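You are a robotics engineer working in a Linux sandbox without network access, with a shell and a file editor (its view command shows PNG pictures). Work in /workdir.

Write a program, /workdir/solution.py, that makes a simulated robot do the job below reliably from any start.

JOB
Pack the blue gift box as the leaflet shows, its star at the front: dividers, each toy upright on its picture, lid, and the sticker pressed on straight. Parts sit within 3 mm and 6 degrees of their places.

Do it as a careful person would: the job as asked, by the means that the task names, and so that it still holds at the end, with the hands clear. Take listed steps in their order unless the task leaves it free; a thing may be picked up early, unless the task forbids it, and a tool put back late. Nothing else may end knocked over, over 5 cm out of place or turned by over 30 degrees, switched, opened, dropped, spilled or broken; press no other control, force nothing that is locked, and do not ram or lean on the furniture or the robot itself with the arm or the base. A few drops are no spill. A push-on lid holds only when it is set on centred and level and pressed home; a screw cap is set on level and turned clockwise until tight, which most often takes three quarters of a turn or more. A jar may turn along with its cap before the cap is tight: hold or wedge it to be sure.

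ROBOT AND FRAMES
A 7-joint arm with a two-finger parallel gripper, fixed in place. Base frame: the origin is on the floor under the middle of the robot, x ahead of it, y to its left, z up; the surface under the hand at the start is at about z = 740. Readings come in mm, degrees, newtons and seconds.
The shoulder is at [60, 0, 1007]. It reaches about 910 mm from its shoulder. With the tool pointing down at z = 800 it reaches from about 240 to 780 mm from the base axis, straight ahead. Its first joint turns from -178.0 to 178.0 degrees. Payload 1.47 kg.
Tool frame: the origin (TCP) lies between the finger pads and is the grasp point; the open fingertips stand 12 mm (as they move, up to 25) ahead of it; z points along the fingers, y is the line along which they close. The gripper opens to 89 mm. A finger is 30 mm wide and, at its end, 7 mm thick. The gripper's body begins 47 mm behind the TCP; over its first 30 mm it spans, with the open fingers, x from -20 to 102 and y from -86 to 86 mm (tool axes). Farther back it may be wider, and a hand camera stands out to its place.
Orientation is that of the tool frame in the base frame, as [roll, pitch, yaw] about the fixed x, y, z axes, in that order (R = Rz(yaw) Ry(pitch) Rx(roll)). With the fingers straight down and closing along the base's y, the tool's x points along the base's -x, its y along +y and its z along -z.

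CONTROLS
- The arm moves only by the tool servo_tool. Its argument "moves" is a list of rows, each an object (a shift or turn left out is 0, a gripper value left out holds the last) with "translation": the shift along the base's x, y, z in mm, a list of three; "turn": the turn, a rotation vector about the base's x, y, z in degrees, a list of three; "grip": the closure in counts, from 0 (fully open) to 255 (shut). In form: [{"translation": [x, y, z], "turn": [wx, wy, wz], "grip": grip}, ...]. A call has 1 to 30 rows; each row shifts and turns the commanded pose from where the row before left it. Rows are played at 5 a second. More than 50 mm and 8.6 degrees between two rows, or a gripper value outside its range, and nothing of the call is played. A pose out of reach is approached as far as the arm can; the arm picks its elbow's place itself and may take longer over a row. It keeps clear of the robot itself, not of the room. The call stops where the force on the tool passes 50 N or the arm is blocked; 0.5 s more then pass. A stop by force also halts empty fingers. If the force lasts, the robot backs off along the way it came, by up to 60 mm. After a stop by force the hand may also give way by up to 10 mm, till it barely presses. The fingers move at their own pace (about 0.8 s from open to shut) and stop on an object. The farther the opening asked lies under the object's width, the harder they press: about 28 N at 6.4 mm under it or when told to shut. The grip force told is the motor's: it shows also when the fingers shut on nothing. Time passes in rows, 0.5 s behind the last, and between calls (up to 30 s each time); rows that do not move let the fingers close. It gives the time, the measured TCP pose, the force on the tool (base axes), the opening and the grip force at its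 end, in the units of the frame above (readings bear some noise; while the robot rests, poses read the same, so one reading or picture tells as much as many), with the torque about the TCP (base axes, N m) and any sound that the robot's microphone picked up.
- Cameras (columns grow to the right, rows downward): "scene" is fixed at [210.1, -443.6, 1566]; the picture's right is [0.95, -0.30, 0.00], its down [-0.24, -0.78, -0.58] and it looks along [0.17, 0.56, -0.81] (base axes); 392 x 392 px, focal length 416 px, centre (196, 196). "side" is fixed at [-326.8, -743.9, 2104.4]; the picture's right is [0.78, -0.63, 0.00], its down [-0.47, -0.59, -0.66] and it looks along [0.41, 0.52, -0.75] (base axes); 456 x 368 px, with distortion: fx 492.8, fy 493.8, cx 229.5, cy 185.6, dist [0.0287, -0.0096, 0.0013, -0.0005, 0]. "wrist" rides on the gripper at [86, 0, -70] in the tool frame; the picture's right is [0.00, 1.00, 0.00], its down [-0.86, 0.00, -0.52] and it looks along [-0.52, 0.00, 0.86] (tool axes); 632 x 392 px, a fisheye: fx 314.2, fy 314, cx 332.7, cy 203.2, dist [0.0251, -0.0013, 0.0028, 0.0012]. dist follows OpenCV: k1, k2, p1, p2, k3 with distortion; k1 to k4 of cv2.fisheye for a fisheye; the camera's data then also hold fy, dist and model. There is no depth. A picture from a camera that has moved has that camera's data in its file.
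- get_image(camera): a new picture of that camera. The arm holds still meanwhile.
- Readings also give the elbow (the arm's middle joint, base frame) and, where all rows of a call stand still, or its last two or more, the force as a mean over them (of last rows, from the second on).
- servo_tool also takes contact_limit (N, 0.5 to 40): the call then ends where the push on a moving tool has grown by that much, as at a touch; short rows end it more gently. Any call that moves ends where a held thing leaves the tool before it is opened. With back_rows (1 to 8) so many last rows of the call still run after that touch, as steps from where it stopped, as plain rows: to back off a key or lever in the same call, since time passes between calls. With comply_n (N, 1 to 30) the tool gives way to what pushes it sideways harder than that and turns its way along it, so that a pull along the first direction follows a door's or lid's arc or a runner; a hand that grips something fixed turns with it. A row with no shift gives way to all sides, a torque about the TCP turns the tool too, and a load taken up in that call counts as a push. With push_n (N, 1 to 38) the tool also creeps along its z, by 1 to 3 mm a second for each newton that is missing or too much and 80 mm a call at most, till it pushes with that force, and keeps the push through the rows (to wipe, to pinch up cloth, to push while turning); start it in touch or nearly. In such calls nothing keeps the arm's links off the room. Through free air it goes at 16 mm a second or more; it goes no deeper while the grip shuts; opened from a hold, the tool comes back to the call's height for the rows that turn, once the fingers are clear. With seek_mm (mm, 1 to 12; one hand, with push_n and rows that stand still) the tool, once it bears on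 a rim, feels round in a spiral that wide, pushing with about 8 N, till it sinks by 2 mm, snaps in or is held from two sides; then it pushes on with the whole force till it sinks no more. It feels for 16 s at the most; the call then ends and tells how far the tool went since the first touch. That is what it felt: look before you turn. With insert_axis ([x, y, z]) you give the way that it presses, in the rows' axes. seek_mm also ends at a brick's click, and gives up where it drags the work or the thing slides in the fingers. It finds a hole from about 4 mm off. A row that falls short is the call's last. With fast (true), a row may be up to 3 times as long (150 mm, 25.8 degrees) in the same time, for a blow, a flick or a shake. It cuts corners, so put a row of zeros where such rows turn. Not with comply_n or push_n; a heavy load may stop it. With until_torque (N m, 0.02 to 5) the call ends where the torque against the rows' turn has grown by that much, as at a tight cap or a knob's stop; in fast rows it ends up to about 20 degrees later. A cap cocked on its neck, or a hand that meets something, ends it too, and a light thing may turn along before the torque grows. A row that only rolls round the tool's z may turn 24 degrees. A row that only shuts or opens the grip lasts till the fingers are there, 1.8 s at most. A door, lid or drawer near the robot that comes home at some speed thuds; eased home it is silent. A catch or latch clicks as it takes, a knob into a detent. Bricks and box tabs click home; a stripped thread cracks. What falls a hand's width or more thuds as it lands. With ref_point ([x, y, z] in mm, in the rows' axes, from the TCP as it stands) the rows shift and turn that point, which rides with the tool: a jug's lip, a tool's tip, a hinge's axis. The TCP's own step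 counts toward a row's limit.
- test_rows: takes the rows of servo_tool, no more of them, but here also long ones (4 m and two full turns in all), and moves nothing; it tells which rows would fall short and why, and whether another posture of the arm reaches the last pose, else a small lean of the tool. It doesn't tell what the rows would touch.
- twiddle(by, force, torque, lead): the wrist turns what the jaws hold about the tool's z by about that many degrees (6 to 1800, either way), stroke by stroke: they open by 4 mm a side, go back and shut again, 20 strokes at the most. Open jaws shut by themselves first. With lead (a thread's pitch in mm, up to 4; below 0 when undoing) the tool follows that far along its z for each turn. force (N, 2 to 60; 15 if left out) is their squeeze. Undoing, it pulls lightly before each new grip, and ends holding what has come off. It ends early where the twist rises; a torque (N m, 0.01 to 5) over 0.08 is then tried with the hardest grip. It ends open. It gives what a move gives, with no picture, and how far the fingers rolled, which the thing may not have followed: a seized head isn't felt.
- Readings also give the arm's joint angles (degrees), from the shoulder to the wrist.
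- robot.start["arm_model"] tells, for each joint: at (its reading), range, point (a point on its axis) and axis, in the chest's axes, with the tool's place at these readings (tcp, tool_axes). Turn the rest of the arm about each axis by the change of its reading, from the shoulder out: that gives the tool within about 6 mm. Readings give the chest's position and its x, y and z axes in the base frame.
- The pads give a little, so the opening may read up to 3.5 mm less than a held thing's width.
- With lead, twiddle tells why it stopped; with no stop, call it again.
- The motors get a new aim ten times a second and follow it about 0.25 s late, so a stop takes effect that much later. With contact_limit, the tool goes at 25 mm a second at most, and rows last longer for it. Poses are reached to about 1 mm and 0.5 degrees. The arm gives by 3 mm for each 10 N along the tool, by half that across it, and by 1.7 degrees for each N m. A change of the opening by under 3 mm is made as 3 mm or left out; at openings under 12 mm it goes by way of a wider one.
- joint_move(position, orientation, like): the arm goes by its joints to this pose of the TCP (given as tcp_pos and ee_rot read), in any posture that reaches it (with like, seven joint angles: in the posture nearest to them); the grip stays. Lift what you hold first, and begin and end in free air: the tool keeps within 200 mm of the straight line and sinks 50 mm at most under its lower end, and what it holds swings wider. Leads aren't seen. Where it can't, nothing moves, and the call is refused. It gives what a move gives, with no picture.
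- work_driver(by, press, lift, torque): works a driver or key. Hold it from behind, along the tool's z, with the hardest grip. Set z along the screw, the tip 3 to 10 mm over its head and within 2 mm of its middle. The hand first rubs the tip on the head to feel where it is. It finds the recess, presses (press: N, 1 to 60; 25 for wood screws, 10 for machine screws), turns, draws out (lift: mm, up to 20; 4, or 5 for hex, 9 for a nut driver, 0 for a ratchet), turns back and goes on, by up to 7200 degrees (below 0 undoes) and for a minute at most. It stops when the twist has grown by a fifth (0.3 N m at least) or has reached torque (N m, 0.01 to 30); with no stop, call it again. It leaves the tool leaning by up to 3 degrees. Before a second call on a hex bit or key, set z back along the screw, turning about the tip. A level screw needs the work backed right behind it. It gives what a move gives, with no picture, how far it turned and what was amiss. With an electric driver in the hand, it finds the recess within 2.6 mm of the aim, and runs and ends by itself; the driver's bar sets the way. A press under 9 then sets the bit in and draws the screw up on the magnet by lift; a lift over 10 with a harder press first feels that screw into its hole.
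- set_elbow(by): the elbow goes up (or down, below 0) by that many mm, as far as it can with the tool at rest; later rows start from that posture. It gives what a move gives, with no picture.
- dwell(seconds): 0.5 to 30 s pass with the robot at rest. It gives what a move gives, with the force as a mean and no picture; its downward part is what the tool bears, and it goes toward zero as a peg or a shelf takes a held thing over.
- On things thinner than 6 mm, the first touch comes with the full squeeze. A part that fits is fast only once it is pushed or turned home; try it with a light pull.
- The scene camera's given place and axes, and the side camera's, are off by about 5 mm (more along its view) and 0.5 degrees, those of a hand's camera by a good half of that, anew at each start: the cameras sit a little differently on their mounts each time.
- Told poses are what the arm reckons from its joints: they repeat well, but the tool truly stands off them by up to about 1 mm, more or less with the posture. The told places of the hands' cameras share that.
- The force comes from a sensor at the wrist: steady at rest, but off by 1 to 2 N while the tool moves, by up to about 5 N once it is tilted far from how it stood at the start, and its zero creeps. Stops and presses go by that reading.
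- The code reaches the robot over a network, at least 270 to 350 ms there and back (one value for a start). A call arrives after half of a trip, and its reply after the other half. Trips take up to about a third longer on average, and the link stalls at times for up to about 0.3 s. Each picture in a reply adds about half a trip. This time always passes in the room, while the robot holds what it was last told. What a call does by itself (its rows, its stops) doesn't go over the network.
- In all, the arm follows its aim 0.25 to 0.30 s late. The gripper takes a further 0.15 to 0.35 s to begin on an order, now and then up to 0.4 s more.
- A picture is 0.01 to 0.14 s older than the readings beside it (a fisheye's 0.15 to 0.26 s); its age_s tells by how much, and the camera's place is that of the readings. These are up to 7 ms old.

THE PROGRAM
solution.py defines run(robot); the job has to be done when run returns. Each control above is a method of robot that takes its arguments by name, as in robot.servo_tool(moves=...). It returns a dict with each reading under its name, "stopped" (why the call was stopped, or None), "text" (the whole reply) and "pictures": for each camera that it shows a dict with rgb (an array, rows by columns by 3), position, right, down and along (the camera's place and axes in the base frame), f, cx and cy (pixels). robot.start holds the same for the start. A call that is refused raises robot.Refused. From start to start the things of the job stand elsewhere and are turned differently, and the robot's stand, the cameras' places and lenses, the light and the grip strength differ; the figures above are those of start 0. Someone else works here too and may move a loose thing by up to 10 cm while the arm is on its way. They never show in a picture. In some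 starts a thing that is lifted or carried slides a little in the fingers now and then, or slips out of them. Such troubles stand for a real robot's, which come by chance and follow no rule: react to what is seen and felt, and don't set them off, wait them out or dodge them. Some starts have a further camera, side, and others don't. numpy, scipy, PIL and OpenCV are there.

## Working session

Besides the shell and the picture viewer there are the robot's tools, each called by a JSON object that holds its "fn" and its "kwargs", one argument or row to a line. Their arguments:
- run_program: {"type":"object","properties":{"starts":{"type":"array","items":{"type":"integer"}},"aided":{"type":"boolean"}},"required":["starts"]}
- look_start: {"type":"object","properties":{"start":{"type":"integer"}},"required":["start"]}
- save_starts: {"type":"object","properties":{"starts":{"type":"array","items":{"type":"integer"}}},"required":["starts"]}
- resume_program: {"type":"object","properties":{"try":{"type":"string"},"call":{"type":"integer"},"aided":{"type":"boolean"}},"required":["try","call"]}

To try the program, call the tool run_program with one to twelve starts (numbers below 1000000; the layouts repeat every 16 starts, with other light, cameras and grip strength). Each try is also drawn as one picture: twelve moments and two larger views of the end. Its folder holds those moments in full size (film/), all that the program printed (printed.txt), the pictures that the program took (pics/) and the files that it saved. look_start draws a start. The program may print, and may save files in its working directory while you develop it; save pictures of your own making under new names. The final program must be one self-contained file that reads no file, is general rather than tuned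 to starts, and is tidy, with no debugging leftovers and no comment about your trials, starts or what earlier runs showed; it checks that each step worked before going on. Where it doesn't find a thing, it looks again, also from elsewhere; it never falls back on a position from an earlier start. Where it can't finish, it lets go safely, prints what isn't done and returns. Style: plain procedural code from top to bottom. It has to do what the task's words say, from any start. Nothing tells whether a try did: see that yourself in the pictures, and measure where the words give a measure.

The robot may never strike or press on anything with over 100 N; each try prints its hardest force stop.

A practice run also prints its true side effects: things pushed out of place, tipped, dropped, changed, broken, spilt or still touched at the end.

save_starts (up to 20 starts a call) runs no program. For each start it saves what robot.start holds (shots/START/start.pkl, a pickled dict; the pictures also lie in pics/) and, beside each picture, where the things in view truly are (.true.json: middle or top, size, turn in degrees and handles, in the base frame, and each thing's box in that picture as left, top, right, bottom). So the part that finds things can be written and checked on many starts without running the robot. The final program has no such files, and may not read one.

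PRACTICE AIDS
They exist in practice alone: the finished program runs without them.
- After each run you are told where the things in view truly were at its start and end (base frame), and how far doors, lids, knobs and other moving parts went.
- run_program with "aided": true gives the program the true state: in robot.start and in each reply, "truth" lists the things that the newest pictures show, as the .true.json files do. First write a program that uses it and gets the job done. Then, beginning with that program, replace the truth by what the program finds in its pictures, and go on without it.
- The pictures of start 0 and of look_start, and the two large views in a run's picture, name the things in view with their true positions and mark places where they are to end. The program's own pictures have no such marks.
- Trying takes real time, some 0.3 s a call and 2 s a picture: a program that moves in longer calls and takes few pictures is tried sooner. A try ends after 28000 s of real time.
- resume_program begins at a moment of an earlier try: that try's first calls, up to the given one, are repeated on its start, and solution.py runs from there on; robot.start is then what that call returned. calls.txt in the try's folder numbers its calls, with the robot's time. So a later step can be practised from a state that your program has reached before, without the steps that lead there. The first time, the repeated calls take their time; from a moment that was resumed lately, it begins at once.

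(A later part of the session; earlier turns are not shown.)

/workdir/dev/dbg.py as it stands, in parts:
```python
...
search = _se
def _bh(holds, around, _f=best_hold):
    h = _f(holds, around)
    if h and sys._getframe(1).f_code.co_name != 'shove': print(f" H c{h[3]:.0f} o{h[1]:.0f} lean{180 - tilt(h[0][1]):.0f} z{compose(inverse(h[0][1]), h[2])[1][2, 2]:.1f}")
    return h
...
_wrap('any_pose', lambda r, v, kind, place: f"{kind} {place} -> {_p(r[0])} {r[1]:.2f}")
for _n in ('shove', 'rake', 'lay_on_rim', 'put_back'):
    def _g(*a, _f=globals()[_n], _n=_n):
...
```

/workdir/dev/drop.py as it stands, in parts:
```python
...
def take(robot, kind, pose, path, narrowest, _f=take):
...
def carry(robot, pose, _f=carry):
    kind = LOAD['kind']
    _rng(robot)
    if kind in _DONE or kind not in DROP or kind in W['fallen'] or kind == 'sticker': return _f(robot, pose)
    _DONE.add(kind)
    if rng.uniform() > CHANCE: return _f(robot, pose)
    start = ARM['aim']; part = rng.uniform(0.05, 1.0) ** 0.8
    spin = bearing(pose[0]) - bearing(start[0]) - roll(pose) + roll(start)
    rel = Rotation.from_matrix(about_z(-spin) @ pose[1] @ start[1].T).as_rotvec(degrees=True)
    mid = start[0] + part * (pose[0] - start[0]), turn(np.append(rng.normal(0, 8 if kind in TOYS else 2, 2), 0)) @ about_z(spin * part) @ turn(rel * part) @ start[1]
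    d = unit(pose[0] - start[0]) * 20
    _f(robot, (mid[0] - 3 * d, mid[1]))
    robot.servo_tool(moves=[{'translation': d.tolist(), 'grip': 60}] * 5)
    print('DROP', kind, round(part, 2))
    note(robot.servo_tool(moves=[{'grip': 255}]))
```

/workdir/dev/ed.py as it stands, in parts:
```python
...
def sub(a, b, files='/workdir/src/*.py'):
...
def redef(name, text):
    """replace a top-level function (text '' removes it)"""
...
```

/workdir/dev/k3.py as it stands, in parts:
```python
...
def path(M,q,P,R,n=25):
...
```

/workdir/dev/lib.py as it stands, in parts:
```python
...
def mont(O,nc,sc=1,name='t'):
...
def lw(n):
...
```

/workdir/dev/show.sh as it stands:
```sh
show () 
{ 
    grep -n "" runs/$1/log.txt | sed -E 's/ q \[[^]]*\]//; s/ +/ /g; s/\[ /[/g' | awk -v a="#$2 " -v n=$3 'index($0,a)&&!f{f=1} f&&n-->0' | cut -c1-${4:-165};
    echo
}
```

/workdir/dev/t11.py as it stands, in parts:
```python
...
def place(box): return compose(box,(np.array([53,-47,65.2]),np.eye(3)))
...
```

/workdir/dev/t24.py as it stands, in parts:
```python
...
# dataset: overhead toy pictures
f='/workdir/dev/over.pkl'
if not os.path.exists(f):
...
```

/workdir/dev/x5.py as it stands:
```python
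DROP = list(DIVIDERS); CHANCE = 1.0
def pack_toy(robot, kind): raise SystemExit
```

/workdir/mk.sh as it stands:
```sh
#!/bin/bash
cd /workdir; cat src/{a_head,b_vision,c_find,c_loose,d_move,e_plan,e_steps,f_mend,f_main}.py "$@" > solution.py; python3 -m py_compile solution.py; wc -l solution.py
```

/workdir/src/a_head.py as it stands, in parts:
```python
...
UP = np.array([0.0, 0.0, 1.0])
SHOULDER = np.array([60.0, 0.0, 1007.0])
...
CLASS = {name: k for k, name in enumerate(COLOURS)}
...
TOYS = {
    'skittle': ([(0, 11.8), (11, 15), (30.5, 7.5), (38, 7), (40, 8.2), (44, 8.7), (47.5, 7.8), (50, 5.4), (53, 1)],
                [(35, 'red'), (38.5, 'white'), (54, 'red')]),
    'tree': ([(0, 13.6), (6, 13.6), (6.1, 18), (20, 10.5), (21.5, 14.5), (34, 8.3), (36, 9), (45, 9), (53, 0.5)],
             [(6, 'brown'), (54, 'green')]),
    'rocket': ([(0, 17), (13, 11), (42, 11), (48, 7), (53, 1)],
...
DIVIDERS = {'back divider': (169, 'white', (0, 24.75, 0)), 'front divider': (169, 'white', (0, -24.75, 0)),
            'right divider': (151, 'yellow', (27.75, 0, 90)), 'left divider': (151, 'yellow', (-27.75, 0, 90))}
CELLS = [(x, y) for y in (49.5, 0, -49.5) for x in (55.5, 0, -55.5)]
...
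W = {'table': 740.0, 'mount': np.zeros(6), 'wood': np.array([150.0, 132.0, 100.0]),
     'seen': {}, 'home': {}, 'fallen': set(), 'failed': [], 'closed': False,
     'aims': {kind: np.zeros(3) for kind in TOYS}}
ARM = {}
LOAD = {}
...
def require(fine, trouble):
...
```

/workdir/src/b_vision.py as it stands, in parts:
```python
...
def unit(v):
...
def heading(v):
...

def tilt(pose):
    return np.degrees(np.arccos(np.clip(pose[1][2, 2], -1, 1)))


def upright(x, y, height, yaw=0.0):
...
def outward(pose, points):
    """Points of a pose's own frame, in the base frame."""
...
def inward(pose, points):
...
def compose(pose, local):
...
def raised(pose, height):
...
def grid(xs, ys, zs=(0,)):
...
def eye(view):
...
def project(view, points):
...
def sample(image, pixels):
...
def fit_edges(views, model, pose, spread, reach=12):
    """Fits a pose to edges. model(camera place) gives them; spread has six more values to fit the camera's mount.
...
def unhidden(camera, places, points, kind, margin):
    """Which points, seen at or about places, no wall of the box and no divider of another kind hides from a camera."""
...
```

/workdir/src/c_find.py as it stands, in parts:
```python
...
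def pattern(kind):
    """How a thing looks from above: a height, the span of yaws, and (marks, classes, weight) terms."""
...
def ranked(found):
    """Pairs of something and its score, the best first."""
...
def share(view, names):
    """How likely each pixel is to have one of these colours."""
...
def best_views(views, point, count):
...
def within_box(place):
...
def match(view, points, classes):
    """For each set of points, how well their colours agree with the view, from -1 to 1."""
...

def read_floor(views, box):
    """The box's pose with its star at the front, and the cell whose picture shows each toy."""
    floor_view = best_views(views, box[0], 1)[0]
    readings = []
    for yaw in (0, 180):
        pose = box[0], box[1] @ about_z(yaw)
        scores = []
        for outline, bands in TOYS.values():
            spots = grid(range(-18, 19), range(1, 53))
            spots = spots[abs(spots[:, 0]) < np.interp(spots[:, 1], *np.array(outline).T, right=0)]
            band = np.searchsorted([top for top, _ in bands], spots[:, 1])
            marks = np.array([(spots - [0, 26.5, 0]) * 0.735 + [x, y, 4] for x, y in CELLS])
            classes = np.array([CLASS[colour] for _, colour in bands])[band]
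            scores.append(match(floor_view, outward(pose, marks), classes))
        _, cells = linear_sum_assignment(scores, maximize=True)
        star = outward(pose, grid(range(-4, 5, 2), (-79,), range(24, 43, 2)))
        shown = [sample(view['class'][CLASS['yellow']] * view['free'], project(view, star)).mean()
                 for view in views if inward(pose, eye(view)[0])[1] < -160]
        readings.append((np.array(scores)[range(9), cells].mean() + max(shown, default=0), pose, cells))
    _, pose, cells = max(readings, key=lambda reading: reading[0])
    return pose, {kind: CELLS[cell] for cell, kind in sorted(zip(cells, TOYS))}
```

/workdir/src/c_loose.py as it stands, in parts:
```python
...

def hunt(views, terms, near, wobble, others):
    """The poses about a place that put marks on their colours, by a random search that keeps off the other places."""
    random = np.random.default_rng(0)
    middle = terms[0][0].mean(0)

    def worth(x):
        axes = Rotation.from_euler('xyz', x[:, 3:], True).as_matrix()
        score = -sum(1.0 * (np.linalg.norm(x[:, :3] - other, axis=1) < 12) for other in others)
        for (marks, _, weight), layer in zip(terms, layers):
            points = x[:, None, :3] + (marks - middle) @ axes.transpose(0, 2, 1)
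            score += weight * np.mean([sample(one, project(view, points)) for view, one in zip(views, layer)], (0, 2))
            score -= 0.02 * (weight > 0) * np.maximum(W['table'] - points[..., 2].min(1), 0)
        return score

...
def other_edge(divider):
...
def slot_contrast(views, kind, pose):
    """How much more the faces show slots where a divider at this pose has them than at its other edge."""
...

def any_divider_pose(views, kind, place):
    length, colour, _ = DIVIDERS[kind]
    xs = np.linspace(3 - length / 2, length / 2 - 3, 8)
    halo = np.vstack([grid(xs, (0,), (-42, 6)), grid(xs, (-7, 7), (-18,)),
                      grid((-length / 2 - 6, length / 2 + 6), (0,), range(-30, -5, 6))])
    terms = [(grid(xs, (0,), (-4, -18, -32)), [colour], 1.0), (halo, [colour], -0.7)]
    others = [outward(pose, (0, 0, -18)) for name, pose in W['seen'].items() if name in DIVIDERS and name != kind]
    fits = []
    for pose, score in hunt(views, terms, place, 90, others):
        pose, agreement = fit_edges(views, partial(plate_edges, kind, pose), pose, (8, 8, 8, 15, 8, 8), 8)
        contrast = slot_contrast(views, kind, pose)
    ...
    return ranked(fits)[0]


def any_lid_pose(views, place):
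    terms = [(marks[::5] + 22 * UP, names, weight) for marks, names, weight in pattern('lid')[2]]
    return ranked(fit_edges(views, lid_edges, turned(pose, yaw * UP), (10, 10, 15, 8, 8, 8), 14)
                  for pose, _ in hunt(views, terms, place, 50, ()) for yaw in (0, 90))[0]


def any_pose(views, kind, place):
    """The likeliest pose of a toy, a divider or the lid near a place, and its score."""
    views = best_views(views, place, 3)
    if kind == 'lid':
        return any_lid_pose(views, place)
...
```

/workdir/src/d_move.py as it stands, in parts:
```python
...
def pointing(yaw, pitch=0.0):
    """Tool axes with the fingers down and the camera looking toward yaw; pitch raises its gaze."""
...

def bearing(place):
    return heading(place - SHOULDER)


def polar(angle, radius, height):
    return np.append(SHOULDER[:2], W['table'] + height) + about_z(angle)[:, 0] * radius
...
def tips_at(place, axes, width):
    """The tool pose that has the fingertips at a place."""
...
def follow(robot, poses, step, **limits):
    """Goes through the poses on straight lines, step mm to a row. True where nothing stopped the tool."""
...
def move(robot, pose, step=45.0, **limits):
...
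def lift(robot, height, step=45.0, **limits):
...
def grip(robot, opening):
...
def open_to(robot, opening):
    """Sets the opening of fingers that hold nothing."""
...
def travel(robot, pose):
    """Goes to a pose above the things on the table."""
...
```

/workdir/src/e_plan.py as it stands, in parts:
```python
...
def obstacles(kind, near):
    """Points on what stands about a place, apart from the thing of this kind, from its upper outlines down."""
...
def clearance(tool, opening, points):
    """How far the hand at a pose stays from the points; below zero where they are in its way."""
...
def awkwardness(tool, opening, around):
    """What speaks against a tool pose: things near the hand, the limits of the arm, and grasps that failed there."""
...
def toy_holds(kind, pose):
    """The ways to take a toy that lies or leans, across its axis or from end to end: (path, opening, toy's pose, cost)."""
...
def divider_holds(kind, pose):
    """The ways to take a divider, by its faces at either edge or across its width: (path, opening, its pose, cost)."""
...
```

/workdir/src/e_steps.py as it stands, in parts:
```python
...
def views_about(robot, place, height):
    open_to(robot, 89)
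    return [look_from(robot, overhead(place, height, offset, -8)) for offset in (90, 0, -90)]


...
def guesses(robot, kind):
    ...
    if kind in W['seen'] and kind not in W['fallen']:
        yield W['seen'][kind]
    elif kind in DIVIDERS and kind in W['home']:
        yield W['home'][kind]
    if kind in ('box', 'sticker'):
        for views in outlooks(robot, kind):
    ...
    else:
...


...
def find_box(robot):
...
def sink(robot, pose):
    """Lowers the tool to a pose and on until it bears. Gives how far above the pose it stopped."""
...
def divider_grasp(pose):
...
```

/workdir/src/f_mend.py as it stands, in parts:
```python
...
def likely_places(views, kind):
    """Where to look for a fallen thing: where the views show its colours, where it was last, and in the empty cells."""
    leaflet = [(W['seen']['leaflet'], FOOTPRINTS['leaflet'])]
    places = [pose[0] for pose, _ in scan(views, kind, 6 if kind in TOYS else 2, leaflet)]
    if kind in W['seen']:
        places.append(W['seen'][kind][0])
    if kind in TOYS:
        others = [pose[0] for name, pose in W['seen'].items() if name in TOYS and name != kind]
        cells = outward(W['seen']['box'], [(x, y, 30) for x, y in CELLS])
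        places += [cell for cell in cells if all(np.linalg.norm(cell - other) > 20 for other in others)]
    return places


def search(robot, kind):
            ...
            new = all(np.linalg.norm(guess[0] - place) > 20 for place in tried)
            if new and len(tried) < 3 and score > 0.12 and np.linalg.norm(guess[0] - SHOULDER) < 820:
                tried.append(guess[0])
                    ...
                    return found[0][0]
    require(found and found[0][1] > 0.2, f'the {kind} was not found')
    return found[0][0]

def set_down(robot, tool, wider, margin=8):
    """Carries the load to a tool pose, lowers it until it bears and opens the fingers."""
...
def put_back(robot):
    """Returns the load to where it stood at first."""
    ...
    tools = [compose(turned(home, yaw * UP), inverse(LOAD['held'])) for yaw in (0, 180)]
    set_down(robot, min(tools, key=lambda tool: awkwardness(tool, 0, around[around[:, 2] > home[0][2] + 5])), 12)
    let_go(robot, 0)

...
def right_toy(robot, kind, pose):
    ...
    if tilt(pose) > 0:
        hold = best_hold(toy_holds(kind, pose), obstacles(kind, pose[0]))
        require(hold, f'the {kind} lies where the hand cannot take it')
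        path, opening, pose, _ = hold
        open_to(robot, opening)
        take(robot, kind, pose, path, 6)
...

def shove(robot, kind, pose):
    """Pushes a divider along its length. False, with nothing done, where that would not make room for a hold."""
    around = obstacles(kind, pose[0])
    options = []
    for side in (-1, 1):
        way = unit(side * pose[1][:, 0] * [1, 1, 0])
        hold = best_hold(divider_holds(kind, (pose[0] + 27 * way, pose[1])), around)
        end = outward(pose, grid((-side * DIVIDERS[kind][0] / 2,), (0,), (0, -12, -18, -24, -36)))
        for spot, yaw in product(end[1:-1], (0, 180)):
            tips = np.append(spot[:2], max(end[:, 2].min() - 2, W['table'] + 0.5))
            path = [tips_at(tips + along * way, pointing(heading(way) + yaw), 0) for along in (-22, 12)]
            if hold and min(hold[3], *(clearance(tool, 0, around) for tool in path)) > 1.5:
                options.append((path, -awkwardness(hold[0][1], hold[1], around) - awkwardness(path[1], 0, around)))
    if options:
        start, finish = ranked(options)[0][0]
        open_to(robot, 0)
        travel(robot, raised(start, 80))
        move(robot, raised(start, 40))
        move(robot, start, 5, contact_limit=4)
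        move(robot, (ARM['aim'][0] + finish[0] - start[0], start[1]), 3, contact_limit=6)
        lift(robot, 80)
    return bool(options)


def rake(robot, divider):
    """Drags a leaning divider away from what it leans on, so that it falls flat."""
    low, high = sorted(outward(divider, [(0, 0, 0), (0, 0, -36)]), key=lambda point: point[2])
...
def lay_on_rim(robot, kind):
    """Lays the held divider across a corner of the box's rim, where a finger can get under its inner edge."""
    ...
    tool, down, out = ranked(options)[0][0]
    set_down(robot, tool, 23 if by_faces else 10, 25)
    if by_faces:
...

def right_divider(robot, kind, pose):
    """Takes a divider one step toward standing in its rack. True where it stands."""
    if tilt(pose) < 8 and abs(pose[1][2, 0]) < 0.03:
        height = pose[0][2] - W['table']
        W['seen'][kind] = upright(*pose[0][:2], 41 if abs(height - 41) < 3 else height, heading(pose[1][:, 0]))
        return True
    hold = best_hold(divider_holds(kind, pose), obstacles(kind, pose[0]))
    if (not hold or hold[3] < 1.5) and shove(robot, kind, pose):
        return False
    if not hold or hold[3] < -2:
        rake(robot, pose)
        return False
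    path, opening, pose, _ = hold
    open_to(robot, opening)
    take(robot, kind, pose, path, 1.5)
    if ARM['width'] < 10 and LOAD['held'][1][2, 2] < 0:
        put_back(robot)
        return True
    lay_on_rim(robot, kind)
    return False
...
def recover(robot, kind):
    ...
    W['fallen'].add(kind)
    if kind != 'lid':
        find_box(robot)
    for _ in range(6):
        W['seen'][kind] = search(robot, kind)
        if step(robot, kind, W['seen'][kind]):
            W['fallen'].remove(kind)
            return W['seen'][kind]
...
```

View /workdir/v/t.png

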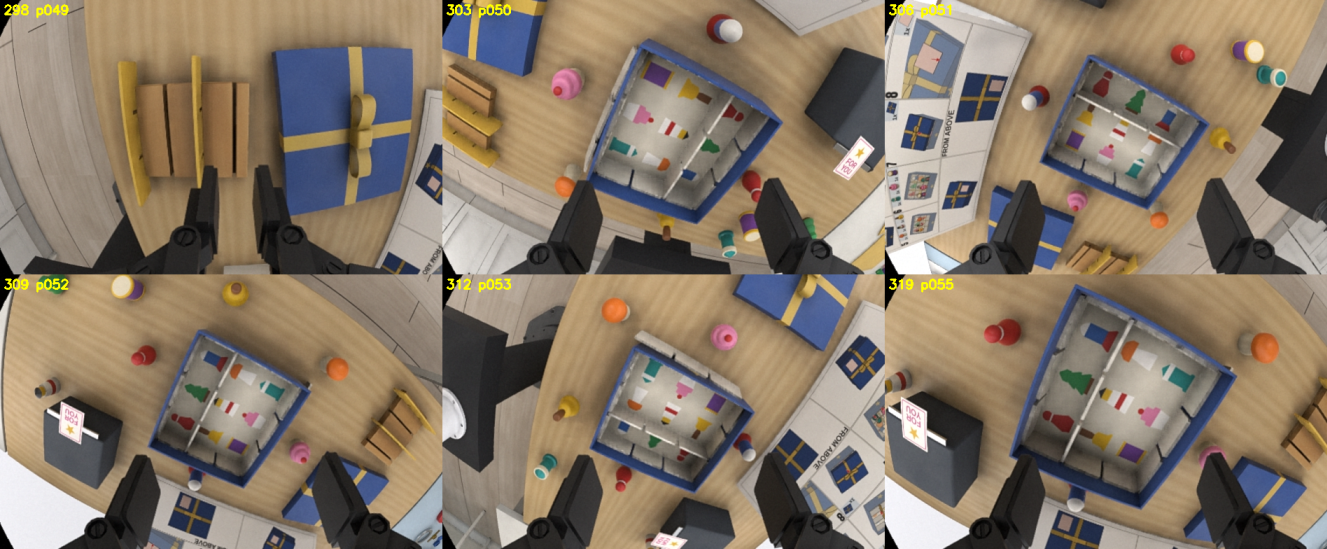

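```bash
cd /workdir; grep -A12 -m1 "#1638 " runs/038_start230/log.txt | cut -c1-230; source dev/show.sh; show 038_start228 247 84 150 | grep -v -E "travel<|lift<|swing" | cut -c1-150
```

```text
 #1638 3651s move<lift<travel [575.7, 257.1, 928.9] F [-0.4, 0.0, -0.4] w 88.4 q [11, 23, 15, 94, 2, 63, -91]
 #1639 3656s swing<travel<views_about [165.6, 417.3, 929.9] F [0.0, 0.3, -0.4] w 88.4 q [73, -4, 5, 128, -9, 56, 97]
  REFUSED joint_move it found no way there; nothing moved {'position': [-336.777911669502, 562.9194196713134, 929.7], 'orientation': [180.0, -7.999999999999998, 36.20510107041002], 'like': [125.1783780429413, 10.0, 0.0, 115.0, 0.0
 #1640 3662s move<swing<travel [-335.1, 563.8, 930.6] F [0.0, 0.1, -0.1] w 88.4 q [109, 59, 50, 43, -49, 90, 105]
 #1641 3662s move<travel<views_about [-335.2, 563.7, 930.5] F [0.0, 0.0, -0.4] w 88.4 q [109, 59, 49, 43, -49, 90, 105] STOP 1: the arm was blocked (arm near th
TROUBLE the arm met something on its way
 #1642 3664s grip<open_to<let_go [-336.8, 563.0, 929.6] F [-0.2, 0.6, 0.0] w 88.4 q [109, 59, 49, 43, -49, 90, 105]
 #1643 3665s move<lift<let_go [-336.9, 562.9, 929.6] F [0.0, 0.1, -0.1] w 88.4 q [109, 59, 49, 43, -49, 90, 105] STOP 2: the arm was blocked (arm near th
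 #1644 3666s move<lift<let_go [-336.9, 562.9, 929.6] F [-0.1, 0.1, -0.2] w 88.4 q [109, 59, 49, 43, -49, 90, 105] STOP 1: the arm was blocked (arm near th
312: #247 501s take<fit_divider [-54.4, 535.2, 864.2] F [-0.6, 0.3, 0.1] w 0.0
313:TROUBLE the right divider slipped out of the fingers
314: #248 502s grip<open_to<let_go [-54.4, 535.2, 864.2] F [-0.3, 0.4, 0.1] w 9.9
317: #251 507s grip<open_to<locate [-54.7, 534.5, 942.3] F [-0.3, 0.3, 0.3] w 19.8
319:#253 p039 locate<fit_divider 
320: refit right divider [-54.6 534.8 780.4] [0. 0. 141.] d [-2.3 4.4 0. ] q 0.43 TRUE [-60.0, 540.0, 773.0] -39.0 tilt 1
322: #255 511s move<seize<take [-51.1, 531.0, 817.3] F [-0.2, 0.1, 0.3] w 19.8
323: #256 513s seize<take<take [-50.5, 531.2, 788.1] F [-0.6, 0.1, 0.2] w 19.8
324: #257 515s grip<seize<take [-50.6, 531.1, 788.2] F [-0.6, 0.1, 0.1] w 2.9
327: #260 522s carry<carry<travel [240.6, 498.6, 878.9] F [-0.1, 0.5, 0.1] w 2.9
329:#262 p040 line_up<fit_divider HELD short divider [9.3 -0.4 17.3] tilt 0 w 2.9
330: refit right divider None d None q 0.22 TRUE [250.0, 507.0, 864.0] -140.0 tilt 0
331: measure_load right divider [3.4 0. 8.6] [180. 12. 180.]
332: refit box [226.5 523.4 739.4] [0. 0. -50.2] d [0.4 -0.4 0. ] q 0.94 TRUE [226.0, 525.0, 771.0] -50.0 tilt 0
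333: #263 525s move<slip_between_walls<fit_divider [241.0, 498.6, 858.9] F [0.0, 0.3, 0.1] w 2.9
334: #264 529s slip_between_walls<fit_divider [242.2, 499.2, 836.3] F [-0.2, 0.5, 0.2] w 2.9
335: slip_between_walls True
336:#265 p041 slide_down<fit_divider HELD short divider [9. -1.2 17.5] tilt 0 w 2.9
337: refit right divider None d None q 0.22 TRUE [251.0, 508.0, 821.0] -140.0 tilt 0
338: measure_load right divider [3.4 0. 8.6] [180. 12. 180.]
339: refit box [226.8 523.7 739.4] [0. 0. -50.3] d [-0. 0.4 0. ] q 0.87 TRUE [226.0, 525.0, 771.0] -50.0 tilt 0
340: #266 531s move<slide_down<fit_divider [241.7, 498.8, 835.5] F [0.2, 0.1, 0.4] w 2.9 STOP 3: the force on the tool changed by
341: #267 533s move<sink<slide_down [242.3, 500.0, 834.5] F [-0.1, -0.4, 1.2] w 2.9 STOP 3: the force on the tool changed by
342: sink 47.4
344:#269 p042 slide_down<fit_divider HELD short divider [9.7 0.2 17.1] tilt 0 w 2.9
345: refit right divider None d None q 0.22 TRUE [251.0, 507.0, 822.0] -140.0 tilt 0
346: measure_load right divider [3.4 0. 8.6] [180. 12. 180.]
347: refit box [227.2 523.4 739.4] [0. 0. -50.1] d [0.5 0.1 0. ] q 0.87 TRUE [226.0, 525.0, 771.0] -50.0 tilt 0
348: #270 536s move<slide_down<fit_divider [241.1, 498.7, 833.9] F [0.1, 0.4, 0.9] w 2.9 STOP 3: the force on the tool changed by
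349: #271 538s move<sink<slide_down [240.8, 498.9, 833.9] F [-0.1, 0.6, 0.6] w 2.9 STOP 3: the force on the tool changed by
350: sink 46.8
352:#273 p043 slide_down<fit_divider HELD short divider [9.5 -0.6 17. ] tilt 1 w 2.9
353: refit right divider None d None q 0.22 TRUE [250.0, 507.0, 822.0] -140.0 tilt 1
354: measure_load right divider [3.4 0. 8.6] [180. 12. 180.]
355: refit box [227.9 524.3 739.4] [0. 0. -49.7] d [-0.3 1.1 0. ] q 0.87 TRUE [227.0, 526.0, 771.0] -50.0 tilt 0
356: #274 541s move<slide_down<fit_divider [242.5, 498.4, 833.3] F [-0.2, 0.1, 0.7] w 2.9 STOP 3: the force on the tool changed by
357: #275 542s move<sink<slide_down [241.1, 499.0, 832.5] F [-0.1, 0.4, 0.5] w 2.9 STOP 3: the force on the tool changed by
358: sink 45.4
360:#277 p044 slide_down<fit_divider HELD short divider [9.1 -0.4 17.3] tilt 2 w 2.9
361: refit right divider None d None q 0.22 TRUE [251.0, 507.0, 822.0] -140.0 tilt 2
362: measure_load right divider [3.4 0. 8.6] [180. 12. 180.]
363: refit box [228.8 524.9 739.4] [0. 0. -49.3] d [0.2 1.1 0. ] q 0.87 TRUE [228.0, 526.0, 771.0] -50.0 tilt 0
364: #278 546s move<slide_down<fit_divider [243.2, 500.8, 831.9] F [-0.1, 0.3, 0.9] w 2.9 STOP 3: the force on the tool changed by
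365: #279 547s move<sink<slide_down [243.2, 500.0, 832.0] F [-0.1, 0.2, 0.5] w 2.9 STOP 3: the force on the tool changed by
366: sink 44.9
370:#283 p045 line_up<fit_divider HELD short divider [8.4 -0.2 17.4] tilt 3 w 2.9
371: refit right divider None d None q 0.22 TRUE [252.0, 509.0, 864.0] -139.0 tilt 3
372: measure_load right divider [3.4 0. 8.6] [180. 12. 180.]
373: refit box [229.3 525.2 739.4] [0. 0. -49.1] d [0. 0.6 0. ] q 0.95 TRUE [229.0, 527.0, 771.0] -49.0 tilt 0
374: #284 553s move<slip_between_walls<fit_divider [243.8, 501.6, 858.9] F [0.0, 0.2, -0.2] w 2.9
375: #285 558s slip_between_walls<fit_divider [244.7, 502.9, 836.1] F [-0.4, 0.2, -0.5] w 2.9
376: slip_between_walls True
377:#286 p046 slide_down<fit_divider HELD short divider [9.8 -0.7 16.5] tilt 3 w 2.9
378: refit right divider None d None q 0.22 TRUE [254.0, 512.0, 822.0] -139.0 tilt 3
379: measure_load right divider [3.4 0. 8.6] [180. 12. 180.]
380: refit box [229.3 525. 739.4] [0. 0. -49.1] d [0.2 -0.2 0. ] q 0.81 TRUE [229.0, 527.0, 771.0] -49.0 tilt 0
381: #287 560s move<slide_down<fit_divider [243.3, 501.2, 830.5] F [-0.9, -0.4, 3.2] w 2.9
382: #288 563s move<sink<slide_down [243.5, 501.8, 803.8] F [0.0, 0.7, 0.0] w 2.9 STOP 13: the force on the tool changed b
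383: sink 16.7
385:#290 p047 slide_down<fit_divider HELD short divider [7.7 -0.5 12.5] tilt 21 w 2.9
386: refit right divider [252.8 508.8 829.6] [0.2 0.1 -139. ] d [-7.2 -0. -0. ] q 0.78 TRUE [250.0, 508.0, 827.0] -139.0 tilt 21
387: measure_load right divider [10.5 -0. 10.1] [-180. 12. -180.]
388: refit box [230.3 525.6 739.4] [0. 0. -48.8] d [0.2 1.1 0. ] q 0.87 TRUE [230.0, 527.0, 771.0] -49.0 tilt 0
389: #291 568s move<slide_down<fit_divider [239.0, 495.4, 830.9] F [0.1, 0.7, 0.4] w 2.9
390: #292 571s move<sink<slide_down [238.5, 495.4, 803.0] F [-0.1, 0.8, 0.0] w 2.9 STOP 12: the force on the tool changed b
391: sink 15.9
393:#294 p048 slide_down<fit_divider HELD short divider [8.4 -0.7 12. ] tilt 20 w 2.9
394: refit right divider [248.3 503.2 830.5] [0.1 -1. -138.8] d [0. 0. -0.] q 0.78 TRUE [246.0, 503.0, 828.0] -139.0 tilt 20
395: measure_load right divider [10.5 -0. 10.1] [180. 12. 180.]
```

```bash
cd /workdir/dev; cat > /tmp/e1.py <<'EOF'
import sys; sys.path.insert(0,'/workdir/dev')
from ed import *
sub('''def read_floor(views, box):''', '''def floor_picture(kind):
    """Marks on a toy's picture, about the middle of its cell, and their classes."""
    outline, bands = TOYS[kind]
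    spots = grid(range(-18, 19), range(1, 53))
    spots = spots[abs(spots[:, 0]) < np.interp(spots[:, 1], *np.array(outline).T, right=0)]
    band = np.searchsorted([top for top, _ in bands], spots[:, 1])
    return (spots - [0, 26.5, 0]) * 0.735 + 4 * UP, np.array([CLASS[colour] for _, colour in bands])[band]


def read_floor(views, box):''')
sub('''        scores = []
        for outline, bands in TOYS.values():
            spots = grid(range(-18, 19), range(1, 53))
            spots = spots[abs(spots[:, 0]) < np.interp(spots[:, 1], *np.array(outline).T, right=0)]
            band = np.searchsorted([top for top, _ in bands], spots[:, 1])
            marks = np.array([(spots - [0, 26.5, 0]) * 0.735 + [x, y, 4] for x, y in CELLS])
            classes = np.array([CLASS[colour] for _, colour in bands])[band]
            scores.append(match(floor_view, outward(pose, marks), classes))
''', '''        scores = [match(floor_view, outward(pose, [marks + [x, y, 0] for x, y in CELLS]), classes)
                  for marks, classes in map(floor_picture, TOYS)]
''')
sub("def hunt(views, terms, near, wobble, others):", "def hunt(views, terms, near, wobble):")
sub('''by a random search that keeps off the other places."""''', '''by a random search."""''')
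sub("        score = -sum(1.0 * (np.linalg.norm(x[:, :3] - other, axis=1) < 12) for other in others)\n", "        score = np.zeros(len(x))\n")
sub("hunt(views, terms, place, 50, ())", "hunt(views, terms, place, 50)")
redef('any_divider_pose', '''
def stamp(view, points, size):
    """A mask of the pixels about some points."""
    rows, columns = view['free'].shape
    hits = np.histogram2d(*project(view, points).T, (np.arange(columns + 1) - 0.5, np.arange(rows + 1) - 0.5))[0].T
    return cv2.dilate(np.uint8(hits > 0), np.ones((size, size))) > 0


def divider_face(kind, step):
    half = DIVIDERS[kind][0] / 2
    return grid(np.arange(step / 2 - half, half, step), (0,), np.arange(step / 2 - 36, 0, step))


def without_lookalikes(view, kind):
    """The view without the parts that have a divider's colour anyway."""
    colour, box = DIVIDERS[kind][1], W['seen']['box']
    masks = [stamp(view, outward(pose, divider_face(name, 1.5)), 7) for name, pose in W['seen'].items()
             if name in DIVIDERS and name != kind and DIVIDERS[name][1] == colour]
    if colour == 'white':
        pictures = np.vstack([marks[classes != CLASS['white']] + [*W['cells'][toy], 0]
                              for toy, (marks, classes) in zip(TOYS, map(floor_picture, TOYS))])
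        masks.append(stamp(view, outward(box, grid(range(-85, 86), range(-76, 77), (62,))), 3)
                     & stamp(view, outward(box, pictures), 3).__invert__())
        sheet = grid(range(-230, 231, 2), (-150,), range(0, 300, 2))
        masks.append(stamp(view, outward(W['seen']['leaflet'], sheet + sheet[:, 2:] * [0, 0.3, 0]), 13))
    return dict(view, free=view['free'] * ~np.any(masks + [view['free'] == 0], axis=0))


def face_share(views, kind, pose):
    """How much of a divider's face, where the views show it, has its colour."""
    face = outward(pose, divider_face(kind, 3))
    coloured = total = 0
    for view in views:
        camera, pixels = eye(view)[0], project(view, face)
        weights = sample(view['free'], pixels) * unhidden(camera, face, face, kind, 0)
        weights = weights * abs(unit(face - camera) @ pose[1][:, 1])
        coloured, total = coloured + weights @ sample(share(view, [DIVIDERS[kind][1]]), pixels), total + weights.sum()
    return coloured / (total + 60)


def any_divider_pose(views, kind, place):
    length, colour, _ = DIVIDERS[kind]
    xs = np.linspace(3 - length / 2, length / 2 - 3, 12)
    halo = np.vstack([grid(xs[::2], (0,), (-42, 6)), grid(xs[1::2], (-7, 7), (-18,)),
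                      grid((-length / 2 - 6, length / 2 + 6), (0,), range(-30, -5, 6))])
    terms = [(grid(xs, (0,), (-4, -18, -32)), [colour], 1.0), (halo, [colour], -0.7)]
    telling = [without_lookalikes(view, kind) for view in views]
    fits = []
    for pose, _ in hunt(telling, terms, place, 90):
        pose, agreement = fit_edges(telling, partial(plate_edges, kind, pose), pose, (8, 8, 8, 15, 8, 8), 8)
        pose = pose if slot_contrast(views, kind, pose) > 0 else other_edge(pose)
        fits.append((pose, np.sqrt(agreement) * face_share(telling, kind, pose)))
    return ranked(fits)[0]
''')
sub("& stamp(view, outward(box, pictures), 3).__invert__())", "& ~stamp(view, outward(box, pictures), 3))")
sub("    views = best_views(views, place, 3)\n", "    views = best_views(views, place, 4)\n")
sub("for offset in (90, 0, -90)]", "for offset in (90, 180, -90, 0)]")
EOF
python3 /tmp/e1.py; cat > t32.py <<'EOF'
from lib import *
for f in ('d_move','e_plan','e_steps','f_mend'): exec(compile(open(f'/workdir/src/{f}.py').read(),f,'exec'))
import re
def cases(prefix,n=3):
    """first outlook + first close-up of each search"""
    for d in sorted(glob.glob(f'/workdir/runs/{prefix}_start*')):
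        run=d.split('/')[-1]; L=open(d+'/log.txt').read().split('\n'); pics=[]
        for l in L:
            m=re.match(r'#\d+ (p\d+) (\S+)',l)
            if m: pics.append((m[1],m[2]))
            m=re.match(r'\s+any_pose (\w+ divider) \[(.*?)\]',l)
            if m and len(pics)>=n and all('views_about<outlooks' in p[1] for p in pics[-n:]):
                yield run,m[1],[p[0] for p in pics[-n:]]; pics=[]
def fallen(V,kind):
    nm=('long' if DIVIDERS[kind][0]>160 else 'short')+' divider'
    T=[t for v in V for t in v['rec']['truth'] if t['name']==nm]
    others=[outward(p,(0,0,-18)) for k,p in W['seen'].items() if k in DIVIDERS and k!=kind]
    T=[t for t in T if all(np.linalg.norm(t['centre']-o)>9 for o in others)]
    return T[0] if T else None
if __name__=='__main__':
  C=list(cases(sys.argv[1],int(sys.argv[2]))); par=int(sys.argv[3])
  for i,(run,kind,ps) in enumerate(C):
    if i%2!=par: continue
    V=[lw(f'{run}/{p}') for p in ps]; t=fallen(V,kind)
    if t is None: print(run,ps[0],'not in view'); continue
    near=W['seen'][kind][0]; t0=time.time(); P,s=any_pose(V,kind,near)
    e=np.linalg.norm(outward(P,(0,0,-18))-t['centre'])
    print(run[-3:],ps[0],kind[:5],'box' if within_box(np.array(t['centre'])) else '   ',f"d {np.linalg.norm((near-t['centre'])[:2]):.0f} z {t['centre'][2]-740:.0f} e {e:.0f} tilt {tilt(P):.0f}/{t['tilt']} s {s:.2f} fill {face_share([without_lookalikes(v,kind) for v in V],kind,P):.2f}", f'{time.time()-t0:.0f}s','<<<'*int(e>4 or abs(tilt(P)-t['tilt'])>8),flush=True)
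EOF
(python3 t32.py 038 3 0 > /tmp/o0 & python3 t32.py 038 3 1 > /tmp/o1; wait); sort /tmp/o0 /tmp/o1
```

```text
226 p016 back  box d 75 z 59 e 1 tilt 29/28 s 0.62 fill 0.65 3s 
226 p055 back  box d 150 z 59 e 47 tilt 127/28 s 0.17 fill 0.81 3s <<<
226 p097 back  box d 17 z 59 e 1 tilt 29/28 s 0.75 fill 0.77 3s 
226 p138 back  box d 103 z 43 e 1 tilt 91/90 s 0.88 fill 0.89 3s 
226 p177 back  box d 102 z 43 e 0 tilt 91/90 s 0.87 fill 0.89 3s 
226 p216 back  box d 19 z 63 e 1 tilt 90/90 s 0.88 fill 0.92 2s 
226 p225 back  box d 25 z 63 e 1 tilt 90/90 s 0.89 fill 0.92 2s 
226 p233 back  box d 20 z 63 e 1 tilt 90/90 s 0.89 fill 0.92 2s 
228 p021 front     d 89 z 58 e 2 tilt 32/31 s 0.80 fill 0.82 3s 
228 p029 front     d 10 z 59 e 2 tilt 32/32 s 0.76 fill 0.79 2s 
228 p061 left  box d 74 z 80 e 2 tilt 0/0 s 0.84 fill 0.89 2s 
229 p016 back  box d 73 z 67 e 1 tilt 8/7 s 0.51 fill 0.54 2s 
229 p029 front     d 21 z 11 e 1 tilt 125/123 s 0.92 fill 0.93 2s 
229 p037 front     d 8 z 9 e 2 tilt 119/115 s 0.90 fill 0.93 3s 
229 p043 front box d 12 z 63 e 2 tilt 91/90 s 0.88 fill 0.91 3s 
229 p051 front box d 27 z 63 e 2 tilt 90/90 s 0.89 fill 0.93 2s 
229 p059 front box d 23 z 63 e 2 tilt 91/90 s 0.90 fill 0.93 3s 
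229 p067 front box d 23 z 63 e 2 tilt 90/90 s 0.90 fill 0.93 2s 
229 p079 right box d 65 z 61 e 2 tilt 33/34 s 0.69 fill 0.74 2s 
229 p087 right box d 11 z 61 e 1 tilt 33/34 s 0.72 fill 0.77 2s 
229 p095 right box d 12 z 60 e 2 tilt 33/34 s 0.71 fill 0.76 2s 
229 p108 left      d 82 z 67 e 1 tilt 18/18 s 0.78 fill 0.82 2s 
229 p116 left      d 5 z 67 e 1 tilt 18/18 s 0.80 fill 0.83 2s 
230 p017 back      d 72 z 19 e 1 tilt 79/80 s 0.91 fill 0.92 2s 
230 p023 back  box d 18 z 63 e 2 tilt 90/90 s 0.87 fill 0.91 2s 
230 p031 back  box d 16 z 63 e 1 tilt 90/90 s 0.88 fill 0.91 2s 
230 p039 back  box d 21 z 63 e 1 tilt 90/90 s 0.88 fill 0.92 2s 
230 p051 front     d 77 z 18 e 12 tilt 12/14 s 0.51 fill 0.67 2s <<<
230 p093 front box d 98 z 22 e 38 tilt 175/0 s 0.29 fill 0.79 2s <<<
230 p135 front box d 209 z 22 e 276 tilt 86/0 s 0.52 fill 0.78 2s <<<
230 p174 front box d 217 z 22 e 274 tilt 95/0 s 0.55 fill 0.82 2s <<<
230 p216 front     d 68 z 18 e 2 tilt 1/0 s 0.60 fill 0.66 2s 
230 p255 front     d 110 z 18 e 2 tilt 1/0 s 0.59 fill 0.64 2s 
230 p297 front     d 238 z 18 e 429 tilt 69/0 s 0.46 fill 0.73 2s <<<
230 p335 front     d 65 z 18 e 1 tilt 1/0 s 0.64 fill 0.71 2s 
230 p373 front     d 68 z 18 e 1 tilt 1/0 s 0.66 fill 0.71 2s 
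```

```bash
cd /workdir/dev; cat > t33.py <<'EOF'
from t32 import *
O=[]
for run,kind,p0 in (('038_start230','front divider',135),('038_start230','front divider',51),('038_start226','back divider',55)):
    V=[lw(f'{run}/p{p0+k:03d}') for k in range(3)]
    P,s=any_pose(V,kind,W['seen'][kind][0])
    for v in V:
        m=without_lookalikes(v,kind)['free']; im=v['raw'].copy(); im[m==0]=im[m==0]*[.6,.9,.6]
        cv2.polylines(im,[np.int32(project(v,outward(P,[(-84.5,0,0),(0,0,0),(84.5,0,0),(84.5,0,-36),(0,0,-36),(-84.5,0,-36)])))],True,(255,0,0),1)
        O.append(im)
mont(O,3,0.75)
EOF
python3 t33.py
```

```text
(no output)
```

View /workdir/v/t.png

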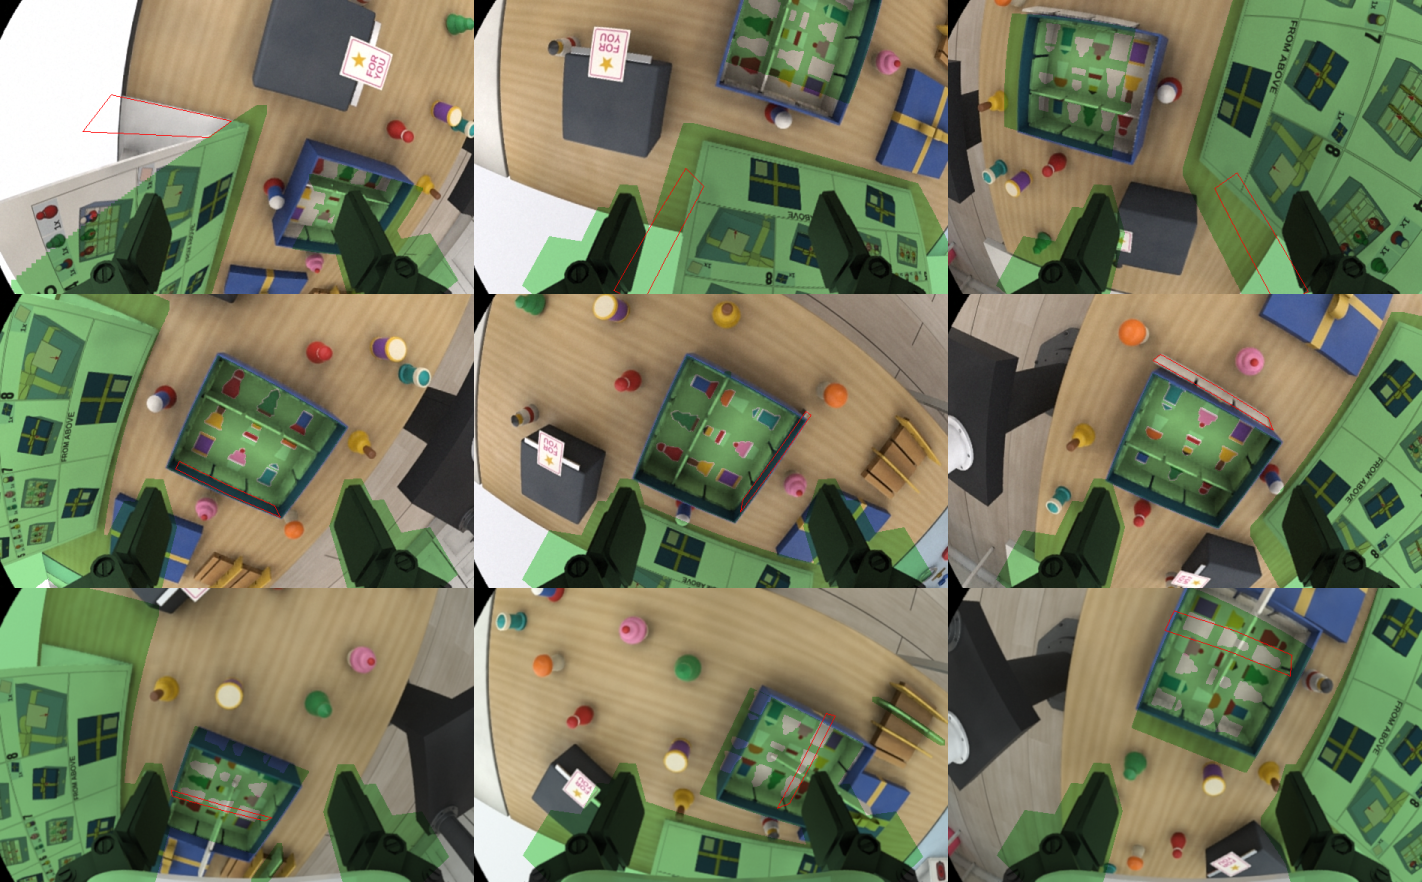

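```bash
cd /workdir/dev; cat > /tmp/e1.py <<'EOF'
import sys; sys.path.insert(0,'/workdir/dev')
from ed import *
redef('rake', '')
redef('shove', '''
def shove(robot, kind, pose):
    """Pushes a divider along its length. False, with nothing done, where that would not make room for a hold."""
    around = obstacles(kind, pose[0])
    options = []
    for side, distance in product((-1, 1), (27, 54, 81)):
        way = unit(side * pose[1][:, 0] * [1, 1, 0])
        hold = best_hold(divider_holds(kind, (pose[0] + distance * way, pose[1])), around)
        end = outward(pose, grid((-side * DIVIDERS[kind][0] / 2,), (0,), (0, -18, -36)))
        tips = np.append(end[1, :2], max(end[:, 2].min() - 2, W['table'] + 0.5))
        for yaw, aside in product(range(0, 360, 90), (0, -0.4, 0.4, -0.8, 0.8)):
            ahead, across = (7, 15) if yaw % 180 else (15, 7)
            behind = tips - ahead * way + aside * across * np.cross(UP, way)
            path = [tips_at(behind + along * way, pointing(heading(way) + yaw), 0) for along in np.linspace(-7, distance, 4)]
            if hold and min(hold[3], *(clearance(tool, 0, around) for tool in path)) > 1:
                cost = awkwardness(hold[0][1], hold[1], around) + awkwardness(path[-1], 0, around)
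                options.append((path, -cost - 3 * distance - 20 * abs(aside)))
    if options:
        start, *_, finish = ranked(options)[0][0]
        open_to(robot, 0)
        travel(robot, raised(start, 80))
        move(robot, start, 5, contact_limit=4)
        move(robot, (ARM['aim'][0] + finish[0] - start[0], start[1]), 3, contact_limit=6)
        lift(robot, 80)
    return bool(options)
''')
redef('right_divider', '''
def right_divider(robot, kind, pose):
    """Takes a divider one step toward standing where the hand can take it in the usual way. True where it does."""
    around = obstacles(kind, pose[0])
    if tilt(pose) < 6 and abs(pose[1][2, 0]) < 0.03 and clearance(divider_grasp(pose), 20, around) > 2:
        height = pose[0][2] - W['table']
        W['seen'][kind] = upright(*pose[0][:2], 41 if abs(height - 41) < 3 else height, heading(pose[1][:, 0]))
        return True
    path, opening, gripped, gap = best_hold(kind, divider_holds(kind, pose), around)
    if gap < 1.5 and shove(robot, kind, pose):
        return False
    open_to(robot, opening)
    take(robot, kind, gripped, path, 1.5)
    if ARM['width'] < 10 and LOAD['held'][1][2, 2] < 0:
        put_back(robot)
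    else:
        lay_on_rim(robot, kind)
    return False
''')
redef('best_hold', '''
def best_hold(kind, holds, around):
    """Of the holds, the one that suits hand and arm best: (path, opening, the thing's pose, clearance)."""
    rated = [((path, opening, pose, clearance(path[1], opening, around)), -cost - awkwardness(path[1], opening, around))
             for path, opening, pose, cost in holds]
    require(rated, f'the {kind} lies where the hand cannot take it')
    return ranked(rated)[0][0]
''')
sub("hold = best_hold(divider_holds(kind, (pose[0] + distance * way, pose[1])), around)", "hold = best_hold(kind, divider_holds(kind, (pose[0] + distance * way, pose[1])), around)")
sub("if hold and min(hold[3],", "if min(hold[3],")
sub('''        hold = best_hold(toy_holds(kind, pose), obstacles(kind, pose[0]))
        require(hold, f'the {kind} lies where the hand cannot take it')
        path, opening, pose, _ = hold
''', '''        path, opening, pose, _ = best_hold(kind, toy_holds(kind, pose), obstacles(kind, pose[0]))
''')
redef('set_down', '''
def set_down(robot, tool, wider, asides=(0,)):
    """Carries the load to a tool pose, lowers it until it bears and opens the fingers. It feels for a slot to the sides."""
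    travel(robot, raised(tool, 85))
    move(robot, raised(tool, 60))
    for aside in asides:
        aim = outward(tool, (0, aside, 0)), tool[1]
        if aside:
            follow(robot, [raised(ARM['aim'], 4), raised(aim, ARM['aim'][0][2] + 4 - aim[0][2])], 3)
        if sink(robot, aim) < 9:
            break
    W['seen'][LOAD['kind']] = compose(ARM['aim'], LOAD['held'])
    LOAD.clear()
    grip(robot, ARM['width'] + wider)
''')
sub('''    set_down(robot, min(tools, key=lambda tool: awkwardness(tool, 0, around[around[:, 2] > home[0][2] + 5])), 12)
''', '''    tool = min(tools, key=lambda one: awkwardness(one, 0, around[around[:, 2] > home[0][2] + 5]))
    set_down(robot, tool, 12, (0, 1.2, -1.2, 2.4, -2.4, 3.6, -3.6) if LOAD['kind'] in DIVIDERS else (0,))
''')
sub("set_down(robot, tool, 23 if by_faces else 10, 25)", "set_down(robot, tool, 23 if by_faces else 10)")
sub('''    elif kind in DIVIDERS and kind in W['home']:
        yield W['home'][kind]
''', '')
sub('''    if kind != 'lid':
        find_box(robot)
    for _ in range(6):
''', '''    for _ in range(6):
        if kind != 'lid':
            find_box(robot)
''')
sub('''    if kind in W['seen']:
        places.append(W['seen'][kind][0])
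''', '''    places += [poses[kind][0] for poses in (W['seen'], W['home']) if kind in poses]
''')
sub('''        places += [cell for cell in cells if all(np.linalg.norm(cell - other) > 20 for other in others)]
    return places
''', '''        return places + [cell for cell in cells if all(np.linalg.norm(cell - other) > 20 for other in others)]
    return places + [W['seen']['box'][0]]
''')
sub('''where it was last, and in the empty cells."""''', '''where it has been, and in the box."""''')
sub("if new and len(tried) < 3 and score > 0.12 and np.linalg.norm(guess[0] - SHOULDER) < 820:", "if new and len(tried) < 3 and score > 0.12:")
sub("found[0][1] > 0.2,", "found[0][1] > (0.2 if kind in TOYS else 0.4),")
redef('any_pose', '''
def on_table(place):
    """True for a place in front of the robot and of the leaflet, and no higher than things can lie."""
    behind = (abs(inward(W['seen']['leaflet'], place)[:2]) < (260, 140)).all()
    return (200 < np.hypot(*(place - SHOULDER)[:2]) < 830 and -60 < bearing(place) < 120
            and place[2] < W['table'] + 115 and not behind)


def any_pose(views, kind, place):
    """The likeliest pose of a toy, a divider or the lid near a place, and its score."""
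    finder = any_toy_pose if kind in TOYS else any_divider_pose if kind in DIVIDERS else any_lid_pose
    pose, score = finder(best_views(views, place, 4), kind, place)
    return pose, score * on_table(pose[0])
''')
sub("def any_lid_pose(views, place):", "def any_lid_pose(views, kind, place):")
sub("in pattern('lid')[2]]", "in pattern(kind)[2]]")
sub('''def bearing(place):
    return heading(place - SHOULDER)


''', '')
sub('''def tilt(pose):''', '''def bearing(place):
    return heading(place - SHOULDER)


def tilt(pose):''')
D='/workdir/dev/dbg.py'
sub("('shove', 'rake', 'lay_on_rim', 'put_back')", "('shove', 'lay_on_rim', 'put_back')", D)
sub('''def _bh(holds, around, _f=best_hold):
    h = _f(holds, around)''', '''def _bh(kind, holds, around, _f=best_hold):
    h = _f(kind, holds, around)''', D)
sub('''    robot.servo_tool(moves=[{'translation': d.tolist(), 'grip': 60}] * 5)
''', '''    robot.servo_tool(moves=[{'translation': d.tolist()}] * 3 + [{'translation': d.tolist(), 'grip': 60}] * 2)
''', '/workdir/dev/drop.py')
EOF
python3 /tmp/e1.py; cd ..; ./mk.sh dev/drop.py dev/x5.py dev/dbg.py
```

```text
1927 solution.py
```

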